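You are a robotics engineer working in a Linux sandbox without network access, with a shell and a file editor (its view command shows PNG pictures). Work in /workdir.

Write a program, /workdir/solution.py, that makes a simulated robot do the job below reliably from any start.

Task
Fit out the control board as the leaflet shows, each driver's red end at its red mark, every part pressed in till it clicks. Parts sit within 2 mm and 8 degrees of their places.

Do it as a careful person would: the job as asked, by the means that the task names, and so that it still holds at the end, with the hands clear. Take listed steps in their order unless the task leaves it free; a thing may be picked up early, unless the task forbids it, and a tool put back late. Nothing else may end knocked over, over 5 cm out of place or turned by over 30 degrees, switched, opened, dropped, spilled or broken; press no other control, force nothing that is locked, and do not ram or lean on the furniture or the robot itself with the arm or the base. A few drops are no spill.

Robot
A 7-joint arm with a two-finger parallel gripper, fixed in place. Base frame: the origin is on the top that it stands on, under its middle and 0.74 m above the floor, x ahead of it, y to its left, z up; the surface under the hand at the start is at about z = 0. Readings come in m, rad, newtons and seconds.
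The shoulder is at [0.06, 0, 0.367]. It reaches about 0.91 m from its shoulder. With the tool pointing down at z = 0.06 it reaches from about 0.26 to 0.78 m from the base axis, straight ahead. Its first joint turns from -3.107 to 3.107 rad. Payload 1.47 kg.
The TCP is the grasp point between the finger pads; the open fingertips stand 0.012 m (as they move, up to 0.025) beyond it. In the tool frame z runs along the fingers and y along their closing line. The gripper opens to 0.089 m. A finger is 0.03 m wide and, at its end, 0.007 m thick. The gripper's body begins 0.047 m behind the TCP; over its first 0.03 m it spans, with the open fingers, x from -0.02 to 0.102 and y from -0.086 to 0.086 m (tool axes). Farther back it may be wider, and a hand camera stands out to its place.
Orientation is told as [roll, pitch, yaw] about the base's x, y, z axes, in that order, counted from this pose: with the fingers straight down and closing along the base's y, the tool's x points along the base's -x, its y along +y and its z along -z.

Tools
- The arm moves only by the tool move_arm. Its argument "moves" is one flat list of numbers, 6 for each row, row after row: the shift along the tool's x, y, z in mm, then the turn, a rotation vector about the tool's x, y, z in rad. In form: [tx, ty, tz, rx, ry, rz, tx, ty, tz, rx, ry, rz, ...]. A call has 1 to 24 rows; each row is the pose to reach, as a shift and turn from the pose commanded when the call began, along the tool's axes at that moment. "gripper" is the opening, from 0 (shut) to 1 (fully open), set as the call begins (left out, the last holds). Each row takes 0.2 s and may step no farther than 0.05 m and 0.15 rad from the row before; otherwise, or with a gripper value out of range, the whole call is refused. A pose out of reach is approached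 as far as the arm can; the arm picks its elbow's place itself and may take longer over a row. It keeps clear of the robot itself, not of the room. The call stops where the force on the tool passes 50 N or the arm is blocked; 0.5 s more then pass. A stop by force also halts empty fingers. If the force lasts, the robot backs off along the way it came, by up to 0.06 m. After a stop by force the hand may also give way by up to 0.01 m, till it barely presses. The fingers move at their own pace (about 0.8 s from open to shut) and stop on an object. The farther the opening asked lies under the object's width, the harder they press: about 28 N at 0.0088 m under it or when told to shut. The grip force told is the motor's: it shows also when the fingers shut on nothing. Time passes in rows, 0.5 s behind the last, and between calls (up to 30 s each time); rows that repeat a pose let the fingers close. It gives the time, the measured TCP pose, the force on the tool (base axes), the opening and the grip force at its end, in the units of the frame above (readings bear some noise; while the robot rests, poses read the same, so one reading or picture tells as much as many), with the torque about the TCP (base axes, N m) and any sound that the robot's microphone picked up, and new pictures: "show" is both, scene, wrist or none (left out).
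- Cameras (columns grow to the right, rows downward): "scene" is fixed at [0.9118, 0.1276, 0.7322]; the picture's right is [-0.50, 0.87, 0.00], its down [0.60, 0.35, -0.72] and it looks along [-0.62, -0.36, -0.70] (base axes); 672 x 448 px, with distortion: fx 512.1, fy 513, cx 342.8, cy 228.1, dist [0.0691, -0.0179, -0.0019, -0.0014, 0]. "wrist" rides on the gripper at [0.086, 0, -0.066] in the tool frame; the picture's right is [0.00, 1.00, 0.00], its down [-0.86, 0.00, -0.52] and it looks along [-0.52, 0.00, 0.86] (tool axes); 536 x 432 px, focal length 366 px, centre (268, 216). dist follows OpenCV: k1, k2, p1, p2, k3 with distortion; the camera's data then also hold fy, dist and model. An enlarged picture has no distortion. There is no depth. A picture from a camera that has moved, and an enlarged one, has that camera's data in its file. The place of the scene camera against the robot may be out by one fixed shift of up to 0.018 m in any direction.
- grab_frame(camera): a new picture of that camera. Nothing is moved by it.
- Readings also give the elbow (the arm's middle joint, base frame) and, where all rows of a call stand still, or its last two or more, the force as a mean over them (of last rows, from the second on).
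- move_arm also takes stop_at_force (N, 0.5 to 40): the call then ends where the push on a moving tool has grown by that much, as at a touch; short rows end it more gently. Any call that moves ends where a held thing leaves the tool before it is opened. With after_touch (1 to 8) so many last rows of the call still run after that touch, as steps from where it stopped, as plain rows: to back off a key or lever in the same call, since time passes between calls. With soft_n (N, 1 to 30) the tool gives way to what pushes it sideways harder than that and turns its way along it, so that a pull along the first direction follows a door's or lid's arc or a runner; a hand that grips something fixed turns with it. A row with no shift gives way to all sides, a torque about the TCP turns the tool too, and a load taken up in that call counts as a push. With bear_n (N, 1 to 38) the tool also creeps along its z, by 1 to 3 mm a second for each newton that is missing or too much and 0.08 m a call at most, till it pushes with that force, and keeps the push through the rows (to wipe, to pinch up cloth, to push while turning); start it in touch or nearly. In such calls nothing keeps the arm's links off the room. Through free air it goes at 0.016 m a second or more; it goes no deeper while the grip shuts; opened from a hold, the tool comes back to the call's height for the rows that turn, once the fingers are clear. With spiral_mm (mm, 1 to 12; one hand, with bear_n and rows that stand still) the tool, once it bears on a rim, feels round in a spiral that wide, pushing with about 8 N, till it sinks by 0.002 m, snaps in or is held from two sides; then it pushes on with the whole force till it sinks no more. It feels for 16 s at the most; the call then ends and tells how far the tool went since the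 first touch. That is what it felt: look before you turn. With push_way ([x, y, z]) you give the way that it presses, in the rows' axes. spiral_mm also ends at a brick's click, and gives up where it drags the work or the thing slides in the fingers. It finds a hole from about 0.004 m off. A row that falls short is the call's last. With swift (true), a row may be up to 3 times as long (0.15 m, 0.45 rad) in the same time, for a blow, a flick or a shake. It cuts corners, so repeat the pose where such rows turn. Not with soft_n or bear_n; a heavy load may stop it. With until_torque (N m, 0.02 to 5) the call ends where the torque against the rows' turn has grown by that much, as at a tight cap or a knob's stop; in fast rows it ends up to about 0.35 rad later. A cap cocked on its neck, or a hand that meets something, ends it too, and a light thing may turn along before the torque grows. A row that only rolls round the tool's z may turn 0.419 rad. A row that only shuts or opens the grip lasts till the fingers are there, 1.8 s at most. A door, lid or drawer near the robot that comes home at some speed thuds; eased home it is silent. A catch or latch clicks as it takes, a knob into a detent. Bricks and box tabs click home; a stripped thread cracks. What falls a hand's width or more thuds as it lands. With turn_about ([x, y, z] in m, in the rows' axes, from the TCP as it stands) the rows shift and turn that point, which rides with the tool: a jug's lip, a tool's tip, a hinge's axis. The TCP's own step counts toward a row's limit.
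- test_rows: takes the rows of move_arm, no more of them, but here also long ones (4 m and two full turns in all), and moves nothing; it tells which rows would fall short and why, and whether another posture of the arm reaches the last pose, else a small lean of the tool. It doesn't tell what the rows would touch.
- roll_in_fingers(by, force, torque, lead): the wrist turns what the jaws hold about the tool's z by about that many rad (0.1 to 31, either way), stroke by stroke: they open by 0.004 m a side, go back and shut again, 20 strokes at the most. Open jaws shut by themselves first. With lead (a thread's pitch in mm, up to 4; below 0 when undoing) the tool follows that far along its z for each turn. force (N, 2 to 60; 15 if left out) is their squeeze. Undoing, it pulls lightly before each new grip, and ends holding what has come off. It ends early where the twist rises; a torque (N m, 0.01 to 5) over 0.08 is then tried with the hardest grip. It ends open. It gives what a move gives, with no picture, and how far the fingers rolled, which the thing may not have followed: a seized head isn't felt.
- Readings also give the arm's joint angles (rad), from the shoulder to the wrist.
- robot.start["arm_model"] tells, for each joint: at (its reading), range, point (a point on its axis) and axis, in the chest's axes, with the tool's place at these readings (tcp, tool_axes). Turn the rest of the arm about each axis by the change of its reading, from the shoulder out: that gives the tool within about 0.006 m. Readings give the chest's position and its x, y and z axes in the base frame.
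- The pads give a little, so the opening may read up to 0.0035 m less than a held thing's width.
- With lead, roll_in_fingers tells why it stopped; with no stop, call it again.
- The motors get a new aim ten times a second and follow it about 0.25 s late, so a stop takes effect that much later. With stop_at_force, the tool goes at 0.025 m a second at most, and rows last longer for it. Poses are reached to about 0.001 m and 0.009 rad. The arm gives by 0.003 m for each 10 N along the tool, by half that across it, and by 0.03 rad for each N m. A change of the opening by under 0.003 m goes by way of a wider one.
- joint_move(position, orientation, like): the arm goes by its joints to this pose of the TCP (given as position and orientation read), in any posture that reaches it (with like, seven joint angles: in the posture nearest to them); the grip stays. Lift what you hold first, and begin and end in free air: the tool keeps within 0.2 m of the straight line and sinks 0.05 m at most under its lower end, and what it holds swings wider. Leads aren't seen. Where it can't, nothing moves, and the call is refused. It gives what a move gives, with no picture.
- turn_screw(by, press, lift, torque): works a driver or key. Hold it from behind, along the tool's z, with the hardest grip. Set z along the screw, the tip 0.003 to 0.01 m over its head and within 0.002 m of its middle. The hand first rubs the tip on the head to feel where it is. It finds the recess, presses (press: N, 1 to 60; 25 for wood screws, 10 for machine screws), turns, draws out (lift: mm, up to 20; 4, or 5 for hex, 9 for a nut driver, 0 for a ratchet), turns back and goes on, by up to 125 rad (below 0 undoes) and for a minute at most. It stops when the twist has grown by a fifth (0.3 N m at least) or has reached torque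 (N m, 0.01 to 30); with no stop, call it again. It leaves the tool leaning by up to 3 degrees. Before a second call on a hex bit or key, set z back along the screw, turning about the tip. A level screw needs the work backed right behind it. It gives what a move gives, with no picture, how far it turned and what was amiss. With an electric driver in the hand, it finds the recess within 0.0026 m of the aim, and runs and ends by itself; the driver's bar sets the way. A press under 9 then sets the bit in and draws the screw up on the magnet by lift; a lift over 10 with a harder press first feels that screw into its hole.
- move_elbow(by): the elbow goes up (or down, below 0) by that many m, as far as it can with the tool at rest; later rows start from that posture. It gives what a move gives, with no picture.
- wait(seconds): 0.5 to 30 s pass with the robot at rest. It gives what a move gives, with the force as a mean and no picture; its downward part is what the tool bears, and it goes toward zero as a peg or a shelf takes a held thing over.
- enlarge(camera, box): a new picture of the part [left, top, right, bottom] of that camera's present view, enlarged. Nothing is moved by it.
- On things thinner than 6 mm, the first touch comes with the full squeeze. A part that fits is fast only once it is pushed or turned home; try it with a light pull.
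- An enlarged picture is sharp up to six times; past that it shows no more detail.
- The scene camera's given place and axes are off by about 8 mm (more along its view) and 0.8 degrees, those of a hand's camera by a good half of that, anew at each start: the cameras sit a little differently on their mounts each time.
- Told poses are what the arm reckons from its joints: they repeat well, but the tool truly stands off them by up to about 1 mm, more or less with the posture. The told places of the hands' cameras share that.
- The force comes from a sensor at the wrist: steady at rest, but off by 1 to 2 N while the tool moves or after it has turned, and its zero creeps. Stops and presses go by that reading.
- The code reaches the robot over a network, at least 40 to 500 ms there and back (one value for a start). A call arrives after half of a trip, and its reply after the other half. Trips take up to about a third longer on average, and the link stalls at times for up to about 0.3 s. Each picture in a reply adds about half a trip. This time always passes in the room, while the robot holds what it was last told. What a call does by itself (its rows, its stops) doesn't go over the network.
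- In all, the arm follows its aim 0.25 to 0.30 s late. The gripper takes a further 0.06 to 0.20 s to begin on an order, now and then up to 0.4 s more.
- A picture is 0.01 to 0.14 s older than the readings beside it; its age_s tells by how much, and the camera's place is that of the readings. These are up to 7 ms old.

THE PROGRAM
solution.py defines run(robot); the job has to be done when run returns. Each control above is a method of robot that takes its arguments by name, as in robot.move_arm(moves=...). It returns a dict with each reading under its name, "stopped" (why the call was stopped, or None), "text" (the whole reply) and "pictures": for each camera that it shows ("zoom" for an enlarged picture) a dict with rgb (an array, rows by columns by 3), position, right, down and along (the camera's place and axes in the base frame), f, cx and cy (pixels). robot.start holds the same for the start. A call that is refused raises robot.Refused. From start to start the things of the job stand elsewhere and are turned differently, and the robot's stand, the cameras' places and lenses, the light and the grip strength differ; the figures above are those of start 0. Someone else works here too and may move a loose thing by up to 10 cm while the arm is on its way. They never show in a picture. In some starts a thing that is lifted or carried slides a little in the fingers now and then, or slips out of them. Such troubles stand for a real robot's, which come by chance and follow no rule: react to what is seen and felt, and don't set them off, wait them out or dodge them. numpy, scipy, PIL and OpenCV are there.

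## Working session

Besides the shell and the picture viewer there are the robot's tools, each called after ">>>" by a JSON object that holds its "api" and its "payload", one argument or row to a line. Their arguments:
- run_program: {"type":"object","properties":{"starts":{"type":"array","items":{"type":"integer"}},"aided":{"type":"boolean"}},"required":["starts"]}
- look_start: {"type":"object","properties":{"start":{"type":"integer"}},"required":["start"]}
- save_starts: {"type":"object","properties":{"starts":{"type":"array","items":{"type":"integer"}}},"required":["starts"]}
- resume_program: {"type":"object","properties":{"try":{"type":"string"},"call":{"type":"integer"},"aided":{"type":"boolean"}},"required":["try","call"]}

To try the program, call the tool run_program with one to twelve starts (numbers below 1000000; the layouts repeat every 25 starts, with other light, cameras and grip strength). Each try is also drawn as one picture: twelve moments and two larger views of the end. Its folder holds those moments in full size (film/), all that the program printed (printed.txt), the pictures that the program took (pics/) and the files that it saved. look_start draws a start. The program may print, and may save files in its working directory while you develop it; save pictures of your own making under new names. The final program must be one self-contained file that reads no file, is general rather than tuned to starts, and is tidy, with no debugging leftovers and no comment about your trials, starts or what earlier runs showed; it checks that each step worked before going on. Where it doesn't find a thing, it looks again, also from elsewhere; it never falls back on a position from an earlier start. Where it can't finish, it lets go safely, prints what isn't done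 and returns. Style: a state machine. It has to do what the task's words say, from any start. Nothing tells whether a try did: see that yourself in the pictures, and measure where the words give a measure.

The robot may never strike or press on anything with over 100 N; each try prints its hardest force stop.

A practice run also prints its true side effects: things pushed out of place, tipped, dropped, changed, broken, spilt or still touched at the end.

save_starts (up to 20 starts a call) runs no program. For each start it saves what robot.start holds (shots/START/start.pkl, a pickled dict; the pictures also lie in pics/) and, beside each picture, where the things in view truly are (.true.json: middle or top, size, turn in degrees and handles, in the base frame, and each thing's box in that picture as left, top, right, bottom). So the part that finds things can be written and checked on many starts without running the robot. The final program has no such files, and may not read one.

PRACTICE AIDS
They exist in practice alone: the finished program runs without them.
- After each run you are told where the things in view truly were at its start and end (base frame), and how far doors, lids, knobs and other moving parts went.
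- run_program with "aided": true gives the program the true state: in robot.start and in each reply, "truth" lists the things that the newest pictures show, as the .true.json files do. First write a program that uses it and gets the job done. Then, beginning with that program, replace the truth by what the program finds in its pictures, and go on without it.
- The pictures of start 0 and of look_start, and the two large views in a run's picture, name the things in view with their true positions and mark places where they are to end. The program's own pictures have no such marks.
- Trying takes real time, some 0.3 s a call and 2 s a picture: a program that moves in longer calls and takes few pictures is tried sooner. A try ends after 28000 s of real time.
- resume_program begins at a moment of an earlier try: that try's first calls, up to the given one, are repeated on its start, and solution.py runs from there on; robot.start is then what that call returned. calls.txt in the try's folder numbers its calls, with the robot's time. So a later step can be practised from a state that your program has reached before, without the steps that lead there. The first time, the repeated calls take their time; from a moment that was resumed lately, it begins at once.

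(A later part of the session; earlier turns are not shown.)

View /workdir/runs/044_start119/film.png

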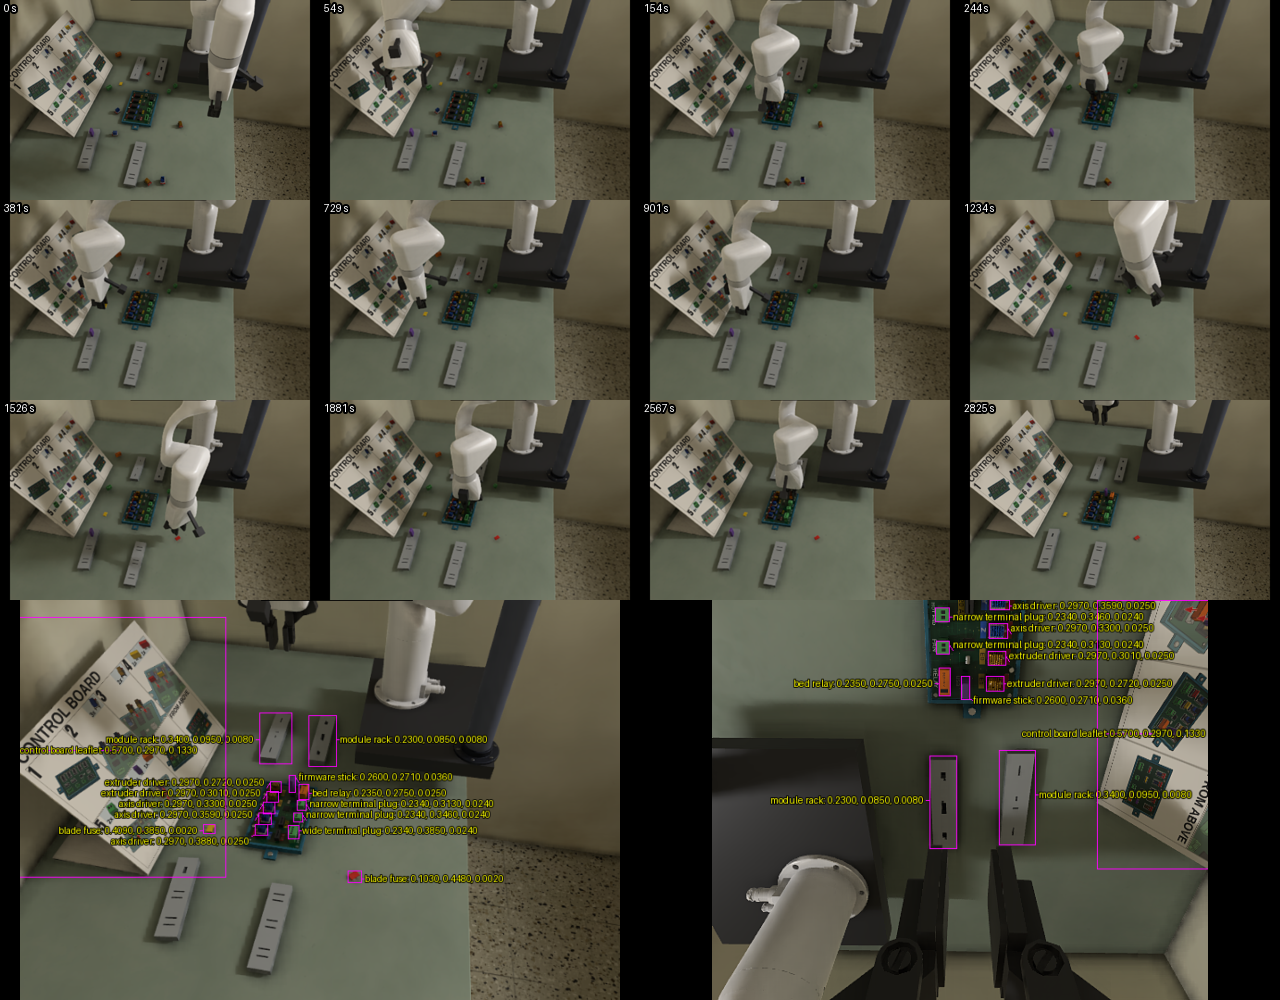

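```bash
cd /workdir && ls runs/044_start119 && ls runs/044_start119/pics | wc -l && cat runs/044_start119/printed.txt && awk 'NR%25==1' runs/044_start119/calls.txt | cut -c1-200 | head -90; cat src/70_plan.py
```

```text
calls.txt
film
film.png
pics
printed.txt
solution.py
1526
Trouble: the fingers did not close on the part.
Not done: 20 A, 10 A.
1 1.6 s move_arm
26 41.7 s enlarge
51 97.5 s grab_frame
76 126.3 s move_arm
101 154.3 s enlarge
126 184.8 s move_arm
151 207.4 s enlarge
176 234.9 s enlarge
201 266.8 s move_arm
226 295.8 s move_arm
251 347.0 s enlarge
276 402.0 s grab_frame
301 456.1 s joint_move
326 507.9 s grab_frame
351 560.6 s joint_move
376 611.0 s enlarge
401 662.6 s grab_frame
426 717.6 s joint_move
451 771.8 s move_arm
476 824.5 s move_arm
501 875.6 s move_arm
526 930.0 s move_arm
551 983.4 s move_arm
576 1037.7 s move_arm
601 1089.3 s joint_move
626 1139.4 s enlarge
651 1199.0 s move_arm
676 1255.8 s move_arm
701 1293.2 s enlarge
726 1348.5 s move_arm
751 1403.2 s joint_move
776 1457.5 s enlarge
801 1511.8 s grab_frame
826 1568.8 s joint_move
851 1624.1 s move_arm
876 1673.9 s enlarge
901 1696.5 s enlarge
926 1716.0 s move_arm
951 1736.2 s move_arm
976 1757.0 s move_arm
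1001 1771.3 s move_arm
1026 1817.2 s move_arm
1051 1851.8 s enlarge
1076 1885.2 s move_arm
1101 1924.6 s enlarge
1126 1964.1 s move_arm
1151 2000.5 s move_arm
1176 2019.8 s move_arm
1201 2038.0 s move_arm
1226 2052.1 s enlarge
1251 2072.6 s wait
1276 2089.7 s enlarge
1301 2105.4 s move_arm
1326 2150.2 s joint_move
1351 2179.4 s wait
1376 2201.4 s enlarge
1401 2218.1 s move_arm
1426 2235.5 s move_arm
1451 2250.3 s enlarge
1476 2268.3 s enlarge
1501 2317.0 s move_arm
1526 2356.4 s move_arm
1551 2394.0 s enlarge
1576 2428.2 s move_arm
1601 2467.2 s joint_move
1626 2498.7 s enlarge
1651 2527.5 s move_arm
1676 2551.4 s enlarge
1701 2573.8 s enlarge
1726 2598.4 s enlarge
1751 2628.7 s move_arm
1776 2673.8 s enlarge
1801 2711.1 s enlarge
1826 2751.3 s enlarge
1851 2773.6 s enlarge
1876 2793.3 s move_arm
1901 2811.7 s move_arm

# ----------------------------------------------------------------------------
# Planning: how to hold a part, and where to set it down for a new hold.
# ----------------------------------------------------------------------------

SPARE = 7.0               # the fingers open this much wider than a part
LIFT, STANDOFF = 15.0, 35.0   # a part is raised by the first, then taken away by the second
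REGRASP = 2.0             # the cost of setting a part down on the way


class Grasps:
    """Many ways to hold a kind of part: the tool's poses in the part's frame, the openings, the costs.
    Grasps with the same orientation share a stance."""

    DEPTHS, SIDEWAYS = (0.35, 0.5, 0.62, 0.72, 0.8, 0.87, 1.05), (0, -5, 5, -9, 9, -13, 13)

    def __init__(self, kind):
        body, angles, rows = kind.solid.with_berth(0), np.arange(-24, 24) * 7.5 * DEG, []
        shares = np.linspace(-0.96, 0.96, 25)
        for (index, axis, cost), sign, k in itertools.product(kind.handles, (1, -1), range(len(angles))):
            half, closing, side = body.half[index], sign * np.eye(3)[axis], np.eye(3)[1 - axis]
            along = math.sin(angles[k]) * side - math.cos(angles[k]) * EZ
            R, width = np.column_stack([np.cross(closing, along), closing, along]), 2 * half[axis]
            x, _, z = (((shares[:, None, None] * side + shares[:, None] * EZ) * half).reshape(-1, 3) @ R).T
            for share, sideways in itertools.product(self.DEPTHS, self.SIDEWAYS):
                depth = (2 * share - 1) * (np.abs(along) @ half)
                pinched = x[(np.abs(x - sideways) < 15) & (z < depth) & (z > depth - 36)]
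                area = 4 * half[1 - axis] * half[2] * len(pinched) / len(x)
                if area > 18:
                    T = pose(R, body.middle[index] + R @ (sideways, 0, depth - fingertip(width)))
                    rows.append((T, width, cost + 40 / area + 0.04 * abs(pinched.mean() - sideways),
                                 4 * k + 2 * axis + (sign > 0)))
        self.poses, self.width, self.cost, self.stance = map(np.array, zip(*rows))
        fits = self.room(np.eye(4), body, np.ones(len(rows), bool), wider=2.4) > 1.0
        self.poses, self.width, self.cost, self.stance = (np.array(column)[fits] for column in zip(*rows))
        self.slack = np.zeros(len(self.poses))   # how far each may cut into the berths

    def plus(self, grasp, width):
        """These grasps and, as the last, the one in which a part is being held."""
        more = copy.copy(self)
        more.poses = np.concatenate([self.poses, grasp[None]])
        more.width, more.cost = np.append(self.width, width), np.append(self.cost, 0)
        more.stance, more.slack = np.append(self.stance, self.stance.max() + 1), np.append(self.slack, 0.6)
        return more

    def room(self, T, obstacles, among, wider=0.0, sweep=0.0):
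        """The room round the hand in each grasp of a part at T."""
        room, obstacles = np.full(len(self.poses), -1.0), obstacles.near(T[:3, 3], 270)
        for width in np.unique(self.width[among]):
            chosen = among & (self.width == width)
            room[chosen] = hand(width + wider, sweep).solid.clearance(T @ self.poses[chosen], obstacles)
        return room

    def crowding(self, T, obstacles, among):
        """What each grasp of a part at T costs for its slant and for want of room."""
        slant = np.arccos(np.clip(-self.poses[:, :3, 2] @ T[2, :3], -1, 1))
        room = self.room(T, obstacles, among & (slant < 76 * DEG), sweep=SPARE) + self.slack
        return np.where(room > 0, 0.8 * (1 - room / 3) ** 2 + 0.5 * slant ** 2, np.inf)


@functools.cache
def grasps_of(kind):
    return Grasps(kind)


class Place:
    """A pose that a part may have, and what each grasp costs there. A goal ends the plan.
    A part that is let go in a tipped pose falls back into its rest."""

    def __init__(self, T, costs, toll=0.0, goal=False, checked=True):
        self.T, self.costs, self.toll, self.goal, self.checked, self.rest = T, costs, toll, goal, checked, None


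class Approach:
    """The way of the tool to a part: from far, by near, to the grasp."""

    def __init__(self, part_pose, grasp, up, away, joints):
        self.part_pose, self.grasp, self.up, self.away, self.joints = part_pose, grasp, up, away, joints

    def path(self, part_pose=None):
        tool = (self.part_pose if part_pose is None else part_pose) @ self.grasp
        return shifted(tool, LIFT * self.up + STANDOFF * self.away), shifted(tool, LIFT * self.up), tool


class Carry:
    """One carry of a part: the width at which it is held, the approaches for taking and for leaving it
    (None if it is just to be laid down), and whether it ends in the socket."""

    def __init__(self, width, taking, leaving, final):
        self.width, self.taking, self.leaving, self.final = width, taking, leaving, final


class Planner:
    def __init__(self, world):
        self.world, self.failures = world, []   # poses of the tool in which something went wrong

    def plan(self, part, socket, regrasp=REGRASP, width=None):
        """The next carry of a part toward its socket, or with no socket to a free spot; None if there is none.
        A part that is in the hand comes with the width at which it is held."""
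        world, kind = self.world, part.kind
        grasps, obstacles = grasps_of(kind), world.obstacles(part)
        if width:
            grasps = grasps.plus(inverse(part.grip), width)
            start = Place(None, np.r_[np.full(len(grasps.cost) - 1, np.inf), 0])
        else:
            start = Place(part.T, self.rate(grasps, part.T, obstacles))
        places = [self.seat(grasps, T, obstacles) for T in world.seats(socket)] if socket else []
        direct = min(((start.costs + grasps.cost + p.costs).min() for p in places), default=np.inf)
        for widen in (0, 1, 2)[int(direct > start.costs.min() + regrasp + 2):1 + 2 * np.isfinite(start.costs).any()]:
            if widen == 1:
                places += self.stations(part, grasps, obstacles, regrasp, goal=not socket)
            if widen == 2:
                places += self.tipped(part.kind, grasps, places, obstacles)
            while chain := self.cheapest(grasps, start, places):
                approaches = self.checked(kind, grasps, chain, obstacles)
                if approaches:
                    return Carry(grasps.width[chain[0][1]], *approaches[:2], bool(socket) and len(chain) == 2)
        return None

    def covering(self, socket, part):
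        """Another thing that lies in the way into a socket, if there is one."""
        way = np.array([shifted(self.world.seats(socket)[0], z * EZ) for z in (socket.kind.foot, LIFT, 2 * LIFT, 0)])
        return next((other for other in self.world.loose + self.world.strays if other is not part
                     and socket.kind.solid.clearance(way, other.kind.solid.at(other.T)).min() < 0), None)

    def neighbours(self, part, socket):
        """Other loose parts close to this one or to its socket, the nearest first."""
        places = [part.middle] + ([self.world.seats(socket)[0][:3, 3]] if socket else [])
        distances = {other: np.linalg.norm(other.middle - places, axis=1).min() for other in self.world.loose}
        return sorted((other for other in distances if other is not part and distances[other] < 45), key=distances.get)

    def checked(self, kind, grasps, chain, obstacles):
        """The approaches along a chain. If one is wanting, the costs are put right and None is given."""
        approaches = []
        for place, g in chain:
            if not place.checked:
                place.costs, place.checked = self.rate(grasps, place.T, obstacles), True
                return None
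            in_hand, grasp, width = place.T is None, grasps.poses[g], grasps.width[g]
            approaches.append(None if in_hand else self.approach(kind.solid, place.T, grasp, width, obstacles))
            if not in_hand and approaches[-1] is None:
                alike = np.linalg.norm(grasps.poses[:, :3, 3] - grasp[:3, 3], axis=1) < 12
                place.costs[alike & (grasps.stance == grasps.stance[g])] = np.inf
                return None
        return approaches

    @staticmethod
    def cheapest(grasps, start, places):
        """The cheapest chain of up to four carries from the start to a goal, as (place, grasp) for each
        taking and leaving; None if there is none."""
        if not places:
            return None
        tolls, goals = np.array([p.toll for p in places]), np.array([p.goal for p in places])
        leaving, taking = np.float32([p.costs for p in places]), np.float32([(p.rest or p).costs for p in places])
        levels = [np.where(goals, tolls, np.inf)]   # the cost from each place on, with so many carries left
        for _ in range(3):
            holding = grasps.cost + (leaving + levels[-1][:, None]).min(0)
            levels.append(tolls + np.where(goals, 0, (taking + holding).min(1)))
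        chain, here = [], start
        while not here.goal:
            total = leaving + levels.pop()[:, None] + here.costs + grasps.cost
            k, g = np.unravel_index(total.argmin(), total.shape)
            if not np.isfinite(total[k, g]):
                return None
            chain += [(here, g), (places[k], g)]
            here = places[k].rest or places[k]
        return chain

    def rate(self, grasps, T, obstacles, among=True):
        """What each grasp of a part at T costs; the more, the oftener one like it has failed there."""
        alike = 1 + 2 * math.cos(20 * DEG)   # the trace of a turn by that angle
        failed = sum(np.einsum("nij,ij->n", grasps.poses[:, :3, :3], T[:3, :3].T @ tool[:3, :3]) > alike
                     for tool in self.failures if np.linalg.norm(tool[:3, 3] - T[:3, 3]) < 60)
        return self.with_reach(grasps, [T], grasps.crowding(T, obstacles, among) + 1.2 * failed ** 2, obstacles)[0]

    def with_reach(self, grasps, poses, costs, obstacles):
        """The costs of the grasps at each of the poses, with the awkwardness of the arm added."""
        order = np.argsort(costs)[:np.isfinite(costs).sum()]
        stances, first = np.unique(grasps.stance[order], return_index=True)
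        awkward = np.full((len(poses), grasps.stance.max() + 1), np.inf)
        if len(stances):
            tools = np.concatenate([T @ grasps.poses[order[first]] for T in poses])
            awkward[:, stances] = self.world.postures(tools, obstacles)[1].reshape(len(poses), -1)
        return costs + awkward[:, grasps.stance]

    def seat(self, grasps, T, obstacles):
        """The socket as a goal. Upright grasps are liked, and those that leave the camera a view of it."""
        lean = np.arccos(np.clip(-grasps.poses[:, 2, 2], -1, 1))
        rays = unit((T @ grasps.poses @ CAMERA)[:, :3, 3] - T[:3, 3])
        sightlines = T[:3, 3] + 4 * EZ + np.array([18, 28, 38])[:, None, None] * rays
        hidden = obstacles.near(T[:3, 3], 60).distances(sightlines).min((0, 2)) < 0
        costs = self.rate(grasps, T, obstacles, lean < 50 * DEG) + 2 * (lean / (20 * DEG)) ** 2 + 0.5 * hidden
        return Place(T, costs, goal=True)

    def stations(self, part, grasps, obstacles, toll, goal):
        """Where the part could be set down: on free spots of the table, or flat over a rack's corner."""
        spots, places = self.free_spots(part), []
        groups = [([flat_pose(*spot[:2], yaw) @ rest for spot in spots for yaw in np.arange(8) * math.pi / 4],
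                   TABLE, 0.1 / steady) for rest, steady in part.kind.rests if steady > 7 * DEG]
        if self.world.racks and not goal:
            corners = [rack.T @ flat_pose(x * RACK.shape.high[0], y * RACK.shape.high[1], math.atan2(y, x), RACK_TOP)
                       for rack in self.world.racks for x in (-1, 1) for y in (-1, 1)]
            support = Solid.joined([TABLE, RACK.solid.at(self.world.racks[0].T)])
            groups += [([T @ perch for T in corners], support, 0.2) for perch in part.kind.perches]
        for poses, support, risk in groups:
            rough = self.with_reach(grasps, poses, grasps.crowding(poses[0], support, True) + 0.1, obstacles)
            places += [Place(T, costs, toll + risk, goal, False) for T, costs in zip(poses, rough)]
        others = self.world.obstacles(part, *self.world.racks)
        return [p for p in places if np.isfinite(p.costs).any() and others.distances(p.T[:3, 3] + 30 * EZ).min() > 25]

    def tipped(self, kind, grasps, stations, obstacles):
        """More stations: those on the table, with the part tipped no farther than it falls back from."""
        places = []
        for (rest, steady), axis in itertools.product(kind.rests, (EX, -EX, EY, -EY)):
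            level = [p for p in stations if p.toll and np.allclose(p.T[2], rest[2])]
            if level and steady > 15 * DEG and abs(rest[2, :3] @ axis) < 0.3:
                tip = pose(turn(axis * min(0.62 * steady, 20 * DEG)))
                poses = [shifted(p.T @ tip, -EZ * kind.lowest(p.T @ tip)) for p in level]
                rough = self.with_reach(grasps, poses, grasps.crowding(poses[0], TABLE, True) + 0.1, obstacles)
                for station, T, costs in zip(level, poses, rough):
                    places.append(Place(T, costs, station.toll + 0.3, station.goal, False))
                    places[-1].rest = station
        return places

    def openness(self, spots, part):
        """How well spots on the table suit a part: by the room round them, by easy reach, and far from the edges."""
        world = self.world
        room = Solid.joined([t.kind.solid.at(t.T) for t in world.things(part)]).distances(spots + 10 * EZ).min(-1)
        radius = np.linalg.norm((spots - world.arm.kinematics.points[0])[..., :2], axis=-1)
        return np.minimum(room, 110) - 0.4 * np.maximum(np.abs(radius - 460) - 60, 0) - 0.6 * world.outside(spots, 140)

    def free_spots(self, part):
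        """Two open spots on the table, well apart."""
        board, ((x0, y0), (x1, y1)) = self.world.board, WORK_AREA
        spots = apply(board.T, [(x, y, 0) for x in range(x0, x1, 15) for y in range(y0, y1, 15)])
        merit = self.openness(spots, part) - 0.03 * np.linalg.norm(spots - board.middle, axis=1)
        first = spots[merit.argmax()]
        return first, spots[np.where(np.linalg.norm(spots - first, axis=1) > 170, merit, -np.inf).argmax()]

    def approach(self, load, T, grasp, width, obstacles, up=EZ):
        """A free way to and from a grasp, for the hand and its load: straight from above, or else along the fingers."""
        world, tool, empty = self.world, T @ grasp, hand(width, SPARE).solid
        laden = Solid.joined([empty, load.at(inverse(grasp))])
        (joints,), (awkward,) = world.postures(tool[None], obstacles)
        rising = np.array([shifted(tool, share * LIFT * up) for share in (0.25, 0.5, 0.75)])
        if not np.isfinite(awkward) or empty.clearance(rising, obstacles).min() <= 0:
            return None
        for away in (EZ, -tool[:3, 2], unit(-tool[:3, 2] * [1, 1, 0.3])):
            leaving = np.array([shifted(tool, LIFT * up + share * STANDOFF * away) for share in np.linspace(0, 1, 6)])
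            postures, awkward = world.arm.kinematics.inverse(leaving, near=joints)
            room = laden.clearance(leaving, obstacles, 8.0)
            if (np.isfinite(awkward).all() and room.min() > 0 and room[-1] > 6
                    and world.arm_clearance(postures, obstacles).min() > 3):
                return Approach(T, grasp, up, away, postures[-1])
        return None

    def grounded(self, part):
        """A part's pose, raised to the table or the board if it was seen to be below that."""
        floor = PCB_TOP if over(self.world.board, part.middle, -8) and part.middle[2] > PCB_TOP else 0
        return shifted(part.T, EZ * max(floor - part.kind.lowest(part.T), 0))

    def pinches(self, kind, T, choices, obstacles):
        """Rough pinches of a part at T, for choices of (yaw, lean, pitch, sideways, depth): the tool's poses, the
        widths, the costs and the room. Small bites cost more, and so do tapering ones and those in which the pads
        do not bear on faces, or not opposite each other."""
        middle, R = apply(T, kind.shape.middle), Rotation.from_euler("ZXY", choices[:, :3]).as_matrix() @ FINGERS_DOWN
        x, y, z = np.moveaxis(np.float32((apply(T, kind.skin) - middle) @ R), 2, 0)
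        askew = 1 - np.abs(R[:, :, 1] @ T[:3, :3]).max(1)
        sideways, tips = np.float32(choices[:, 3]), np.float32(choices[:, 4] + z.min(1))
        inside = np.minimum(15 - np.abs(x - sideways[:, None]), tips[:, None] - z)
        ends, core = (np.array([np.where(inside > rim, y, 99).min(1), np.where(inside > rim, y, -99).max(1)])
                      for rim in (-0.7, 1.0))
        bearing = np.float32((inside > -0.7) & (np.abs(y - ends[..., None]) < 1.0))
        skew = np.hypot(*(np.subtract(*(bearing * c).sum(2) / np.maximum(bearing.sum(2), 1)) for c in (x, z)))
        widths, taper = np.maximum(ends[1] - ends[0], 1).round(), np.abs(ends - core).sum(0)
        costs = (10 / np.sqrt(1 + (inside > 0).sum(1)) + 0.6 * taper + 4 * skew / widths + 5 * askew
                 + 9 * (widths < 4) + 0.5 * choices[:, 2] ** 2 + 4 * choices[:, 1] ** 2)
        places = np.c_[sideways, ends.mean(0), tips - [fingertip(width) for width in widths]]
        poses, room = np.array([pose(a, middle + a @ b) for a, b in zip(R, places)]), np.full(len(R), -99.0)
        for width in np.unique(widths[costs < 6]):
            chosen = (widths == width) & (costs < 6)
            room[chosen] = hand(width, SPARE).solid.clearance(poses[chosen], obstacles)
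        for tool in self.failures:
            costs += 1.2 * (np.linalg.norm((poses - tool)[:, :3] * [40, 40, 40, 1], axis=(1, 2)) < 20)
        return poses, widths, costs + np.maximum(1.5 - room, 0) * np.where(room > 0, 0.5, 1.5), room

    def pluck(self, part):
        """A carry that only gets a part out of a tight place, pinched at whatever stands out; None if there is none.
        The pinch is found by trying many at random, and then ever closer round the best."""
        world, random, found = self.world, np.random.default_rng(len(self.failures)), []
        T, obstacles = self.grounded(part), world.obstacles(part)
        nearby = obstacles.near(part.middle, 270)
        choices = random.uniform((0, -0.3, -0.8, -22, 2), (2 * math.pi, 0.3, 1.1, 22, 20), (16000, 5))
        for spread in (1.0, 0.7, 0.5, 0.35, 0.25, 0.15, 0):
            batches = (self.pinches(part.kind, T, batch, nearby) for batch in np.array_split(choices, 32))
            poses, widths, costs, room = (np.concatenate(x) for x in zip(*batches))
            good = np.argsort(costs)[:800]
            costs = costs[good] + 0.3 * world.postures(poses[good], obstacles)[1]
            found.append((poses[good], widths[good], costs, room[good]))
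            best = choices[good[np.argsort(costs)[:150]]].repeat(16, 0)
            choices = best + spread * random.normal(size=best.shape) * (0.15, 0.06, 0.12, 2.5, 2.0)
        poses, widths, costs, room = (np.concatenate(x) for x in zip(*found))
        costs[room < -0.3], load = np.inf, part.kind.solid.with_berth(-2)
        for _ in range(40):
            k = costs.argmin()
            if costs[k] > 7:
                break
            for up in (EZ, -poses[k, :3, 2]):
                if taking := self.approach(load, T, inverse(T) @ poses[k], widths[k], obstacles, up):
                    return Carry(widths[k], taking, None, False)
            costs[np.linalg.norm((poses - poses[k])[:, :3, :3], axis=(1, 2)) < 0.25] = np.inf
        return None

    def strokes(self, part):
        """Pushes that take a part toward open ground, the best first: (direction, length, gain)."""
        others, body = self.world.obstacles(part), part.kind.solid.with_berth(0)
        lengths, found = np.arange(0, 131, 10.0), []
        for angle in np.arange(24) * 15 * DEG:
            way = turn(EZ * angle) @ EX
            room = body.clearance(np.array([shifted(part.T, 2 * EZ + s * way) for s in lengths]), others)
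            free = np.minimum.accumulate(room) > min(room[0], 1.0) - 0.4
            merit = self.openness(part.middle * [1, 1, 0] + lengths[:, None] * way, part)
            gain = np.where(free & (lengths > 15), merit - merit[0] - 0.05 * lengths, -np.inf)
            if np.isfinite(gain).any():
                found.append((way, lengths[gain.argmax()], gain.max()))
        return sorted(found, key=lambda stroke: -stroke[2])

    def rake(self, part):
        """A push of the shut fingers against a part that cannot be grasped where it lies: the tool's poses
        above the start, at the start and at the end, and the posture for the first. None if there is none."""
        world, shut = self.world, hand(0)
        others, every = (world.obstacles(*without).near(part.middle, 400) for without in ([part], []))
        corners = shut.shape.corners.reshape(-1, 3)
        foot = part.middle * [1, 1, 0] + EZ * (max(part.kind.lowest(part.T), 0) + 1.2)
        starts, costs = [], []   # for a push along x
        rolls, pitches = (0, -15, 15, -25, 25, -33, 33, -42, 42), (0, -12, 12, -25, 25)
        for roll, pitch, side in itertools.product(rolls, pitches, (-1, 1)):
            R = turn(EX * pitch * DEG) @ turn(EY * roll * DEG) @ turn(EZ * side * math.pi / 2) @ FINGERS_DOWN
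            points = corners @ R.T
            low = points[points[:, 2] < points[:, 2].min() + 3]
            edge = np.array([low[:, 0].max(), (low[:, 1].min() + low[:, 1].max()) / 2, low[:, 2].min()])
            for aside, back in itertools.product((0, -5, 5, -10, 10), (9, 12, 15, 18, 22, 28, 36)):
                starts.append(pose(R, np.array([-back, aside, 0]) - edge))
                costs.append(abs(roll) / 40 + abs(pitch) / 12 + abs(aside) / (4 if pitch else 8) + back / 30)
        for way, length, _ in self.strokes(part):
            poses, cost = flat_pose(*foot[:2], heading(way), foot[2]) @ np.array(starts), np.array(costs)
            for tool in self.failures:
                cost[np.linalg.norm(poses[:, :3, 3] - tool[:3, 3], axis=1) < 8] = np.inf
            stroke = (length + 8) * way
            for shift in [z * EZ for z in (0, 10, 25, 50)] + [share * stroke for share in np.linspace(0.1, 1, 10)]:
                poses, cost = poses[np.isfinite(cost)], cost[np.isfinite(cost)]
                obstacles = others if shift @ way > 0 else every
                cost[shut.solid.clearance(pose(position=shift) @ poses, obstacles) < 0.3] = np.inf
            best = np.argsort(cost)[:np.isfinite(cost).sum()]
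            best = best[np.unique(poses[best, :3, :3].round(3), axis=0, return_index=True)[1]]
            if len(best):
                paths = np.stack([pose(position=shift) @ poses[best] for shift in (50 * EZ, 0 * EZ, stroke)], 1)
                joints, awkward = world.postures(paths.reshape(-1, 4, 4), others)
                total = cost[best] + awkward.reshape(-1, 3).max(1)
                if np.isfinite(total).any():
                    return paths[total.argmin()], joints[3 * total.argmin()]
        return None
```

```bash
cd /workdir && sed -n 228,330p runs/044_start119/calls.txt | tr '\n' ';' | sed 's/ s / /g' ; echo; ls runs/044_start119/pics | sed -n 180,300p | grep png | tr '\n' ' '; cat dev/mo.py; ls dev; cat dev/caltest.py
```

```text
228 298.6 enlarge;229 301.9 move_arm;230 301.9 enlarge;231 303.6 move_arm;232 304.6 wait;233 306.2 move_arm;234 307.7 move_arm;235 307.8 enlarge;236 314.4 joint_move;237 319.8 move_arm;238 325.2 move_arm;239 330.5 move_arm;240 333.3 move_arm;241 334.9 move_arm;242 338.0 move_arm;243 339.8 move_arm;244 340.9 joint_move;245 341.0 grab_frame;246 341.9 enlarge;247 343.8 joint_move;248 343.8 grab_frame;249 346.3 joint_move;250 346.4 grab_frame;251 347.0 enlarge;252 350.7 move_arm;253 355.3 joint_move;254 355.3 enlarge;255 358.4 move_arm;256 358.4 enlarge;257 360.1 move_arm;258 361.2 wait;259 362.7 move_arm;260 364.3 move_arm;261 364.3 enlarge;262 370.1 joint_move;263 375.5 move_arm;264 380.9 move_arm;265 386.2 move_arm;266 389.4 move_arm;267 390.7 move_arm;268 393.9 move_arm;269 395.6 move_arm;270 397.0 joint_move;271 397.0 grab_frame;272 397.8 enlarge;273 399.5 joint_move;274 399.6 grab_frame;275 402.0 joint_move;276 402.0 grab_frame;277 402.5 enlarge;278 406.7 move_arm;279 407.8 joint_move;280 407.9 enlarge;281 410.7 move_arm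;282 410.8 enlarge;283 412.3 move_arm;284 413.3 wait;285 414.9 move_arm;286 416.5 move_arm;287 416.5 enlarge;288 423.5 joint_move;289 428.9 move_arm;290 434.3 move_arm;291 439.6 move_arm;292 442.6 move_arm;293 444.2 move_arm;294 447.4 move_arm;295 449.3 move_arm;296 450.6 joint_move;297 450.7 grab_frame;298 451.4 enlarge;299 453.3 joint_move;300 453.3 grab_frame;301 456.1 joint_move;302 456.2 grab_frame;303 456.5 enlarge;304 461.1 move_arm;305 462.2 joint_move;306 462.3 enlarge;307 465.2 move_arm;308 465.2 enlarge;309 466.9 move_arm;310 468.0 wait;311 469.5 move_arm;312 471.1 move_arm;313 471.2 enlarge;314 478.4 joint_move;315 483.8 move_arm;316 489.1 move_arm;317 494.5 move_arm;318 497.6 move_arm;319 498.9 move_arm;320 502.1 move_arm;321 504.1 move_arm;322 505.4 joint_move;323 505.4 grab_frame;324 506.0 enlarge;325 507.8 joint_move;326 507.9 grab_frame;327 510.6 joint_move;328 510.6 grab_frame;329 510.9 enlarge;330 515.3 move_arm;
1071_zoom.png 1084_wrist.png 1085_zoom.png 1087_wrist.png 1089_wrist.png 1090_zoom.png 1093_zoom.png 1095_zoom.png 1100_zoom.png 1101_zoom.png 1105_zoom.png 1112_wrist.png 1113_zoom.png 1116_zoom.png 1118_zoom.png 1123_zoom.png 1124_zoom.png 1127_zoom.png 1129_zoom.png 112_zoom.png 1130_zoom.png 1132_zoom.png 1133_zoom.png 1134_zoom.png 1136_zoom.png 113_zoom.png 1146_zoom.png 1149_wrist.png 1150_zoom.png 1153_zoom.png 1155_zoom.png 115_zoom.png 1160_zoom.png 1161_zoom.png 1167_zoom.png 1175_wrist.png 1176_zoom.png 1179_zoom.png 117_zoom.png 1181_zoom.png 1186_zoom.png 1187_zoom.png 118_zoom.png 1191_zoom.png 1193_zoom.png 1194_zoom.png 1196_zoom.png 1197_zoom.png 1198_zoom.png 1200_zoom.png 1210_zoom.png 1213_wrist.png 1214_zoom.png 1217_zoom.png 1219_zoom.png 121_zoom.png 1224_zoom.png 1225_zoom.png 1228_zoom.png 122_zoom.png 1230_zoom.png import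 sys,glob,cv2,numpy as np,os
# usage: [CROP=] [SC=] mo.py run cols (numbers | pattern)...  -> tmp/a.png
run=glob.glob('runs/'+sys.argv[1]+'*')[0]; cols=int(sys.argv[2]); fs=[]
for a in sys.argv[3:]:
    if a.isdigit(): fs+=sorted(glob.glob(f'{run}/dbg/{int(a):03d}_*.jpg'))
    elif '-' in a and a.replace('-','').isdigit():
        for k in range(int(a.split('-')[0]),int(a.split('-')[1])+1): fs+=sorted(glob.glob(f'{run}/dbg/{k:03d}_*.jpg'))
    else: fs+=sorted(glob.glob(f'{run}/dbg/*{a}*.jpg'))
C=int(os.environ.get('CROP',0)); SC=float(os.environ.get('SC',1)); ims=[]
for f in fs:
    a=cv2.imread(f)[:432,:536]; im=np.zeros((432,536,3),np.uint8); im[:a.shape[0],:a.shape[1]]=a
    if C: t=im[:20,:C].copy(); im=im[216-C//2:216+C//2,268-C//2:268+C//2].copy(); im[:20]=t
    if SC!=1: im=cv2.resize(im,None,fx=SC,fy=SC,interpolation=cv2.INTER_AREA)
    ims.append(im)
while len(ims)%cols: ims.append(np.zeros_like(ims[0]))
cv2.imwrite('tmp/a.png',np.vstack([np.hstack(ims[i:i+cols]) for i in range(0,len(ims),cols)]))
ba.py
base.py
bf.py
blobtest.py
caltest.py
core0.py
ed.py
exp1.py
exp2.py
exp3.py
exp4.py
exp5.py
final_v1.py
final_v2.py
fintest.py
fitboard.py
fitdims.py
fitparts.py
griptest.py
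hooks.py
hooks2.py
hooks3.py
hooks4.py
hooks_phantom.py
hooks_resume.py
idtest.py
lg.sh
lib.py
m.py
mm.py
mo.py
pcbtest.py
plantest.py
plucktest.py
pokes.py
racktest.py
replay.py
resttest.py
routetest.py
slides.py
slips.py
src_ctx1
src_ctx10
src_ctx11
src_ctx12
src_ctx2
src_ctx3
src_ctx4
src_ctx5
src_ctx6
src_ctx7
src_ctx8
src_ctx9
sum.sh
truecheck.py
exec(open('/workdir/dev/lib.py').read())
import re
START=pickle.load(open('/workdir/shots/0/start.pkl','rb'))
def pic(p):
    d=json.load(open(p[:-3]+'json')); d['rgb']=cv2.imread(p)[:,:,::-1].copy(); return d
class R: start=START
def setup(run):
    P=sorted(glob.glob(run+'/pics/*_zoom.png'),key=lambda p:(int(os.path.basename(p).split('_')[0][:4]) if os.path.basename(p).split('_')[0].isdigit() else 1e9))
    log=open((run if os.path.exists(run+'/log.txt') else run.replace('040','043'))+'/log.txt').read()
    m=re.search(r'board \((\S+) (\S+) \S+\) yaw (\S+) tilt \S+ gains \[(.*?)\]',log)
    w=World(Arm(R())); s=Sight(w); s.gains=np.array(m.group(4).split(),float)
    w.board=Thing(BOARD,flat_pose(float(m.group(1)),float(m.group(2)),float(m.group(3))*DEG))
    m=re.search(r"leaflet \('\((\S+) (\S+) (\S+)\) yaw (\S+)",log); L=log[log.index('board ('):log.index('leaflet (')].count('leaffit')
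    W=sorted(p for p in glob.glob(run+'/pics/0[0-9][0-9]_wrist.png') if p>P[0])[:L]
    views=[s.view_of(pic(p),w.board) for p in W]
    w.leaflet=Thing(LEAFLET,flat_pose(float(m.group(1)),float(m.group(2)),float(m.group(4))*DEG)@LEAFLET_LEAN); w.leaflet.views=views; s.before=w.leaflet.T
    n=len(re.findall('boardfit',log[log.index('leaflet ('):log.index(' calib ')]))
    it=iter(P[1:1+n]); nxt=[None]
    def look(*a,**k): nxt[0]=next(it,None); return nxt[0] is not None
    s.look_at=look; s.zoom=lambda point,size,*without: s.view_of(pic(nxt[0]),*without)
    return s,w,re.search(r'calib .*',log).group(0)
FITS=[]; _f=fit_edges
def fit_edges(*a,**k):
    r=_f(*a,**k); FITS.append(r); return r
if __name__=='__main__':
  for pat in sys.argv[1:]:
    for run in sorted(glob.glob('/workdir/runs/'+pat)):
        try: s,w,old=setup(run)
        except Exception as e: print(run,'skip',e); continue
        FITS.clear(); t=time.time(); ok=s.calibrate()
        print(os.path.basename(run),ok,w.board.T[:3,3].round(1),(difference(s.correction,np.eye(4))*[1,1,1,1e3,1e3,1e3]).round(1),'s',' '.join('%.2f'%f[2] for f in FITS[6::7]),'%.0fs'%(time.time()-t),'| old',old[11:].replace('yaw','').split('tilt')[0],'| leaf',*[apply(T@inverse(LEAFLET_LEAN),(0,96.5,0))[:2].round(1) for T in (s.before,w.leaflet.T)],flush=True)
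```

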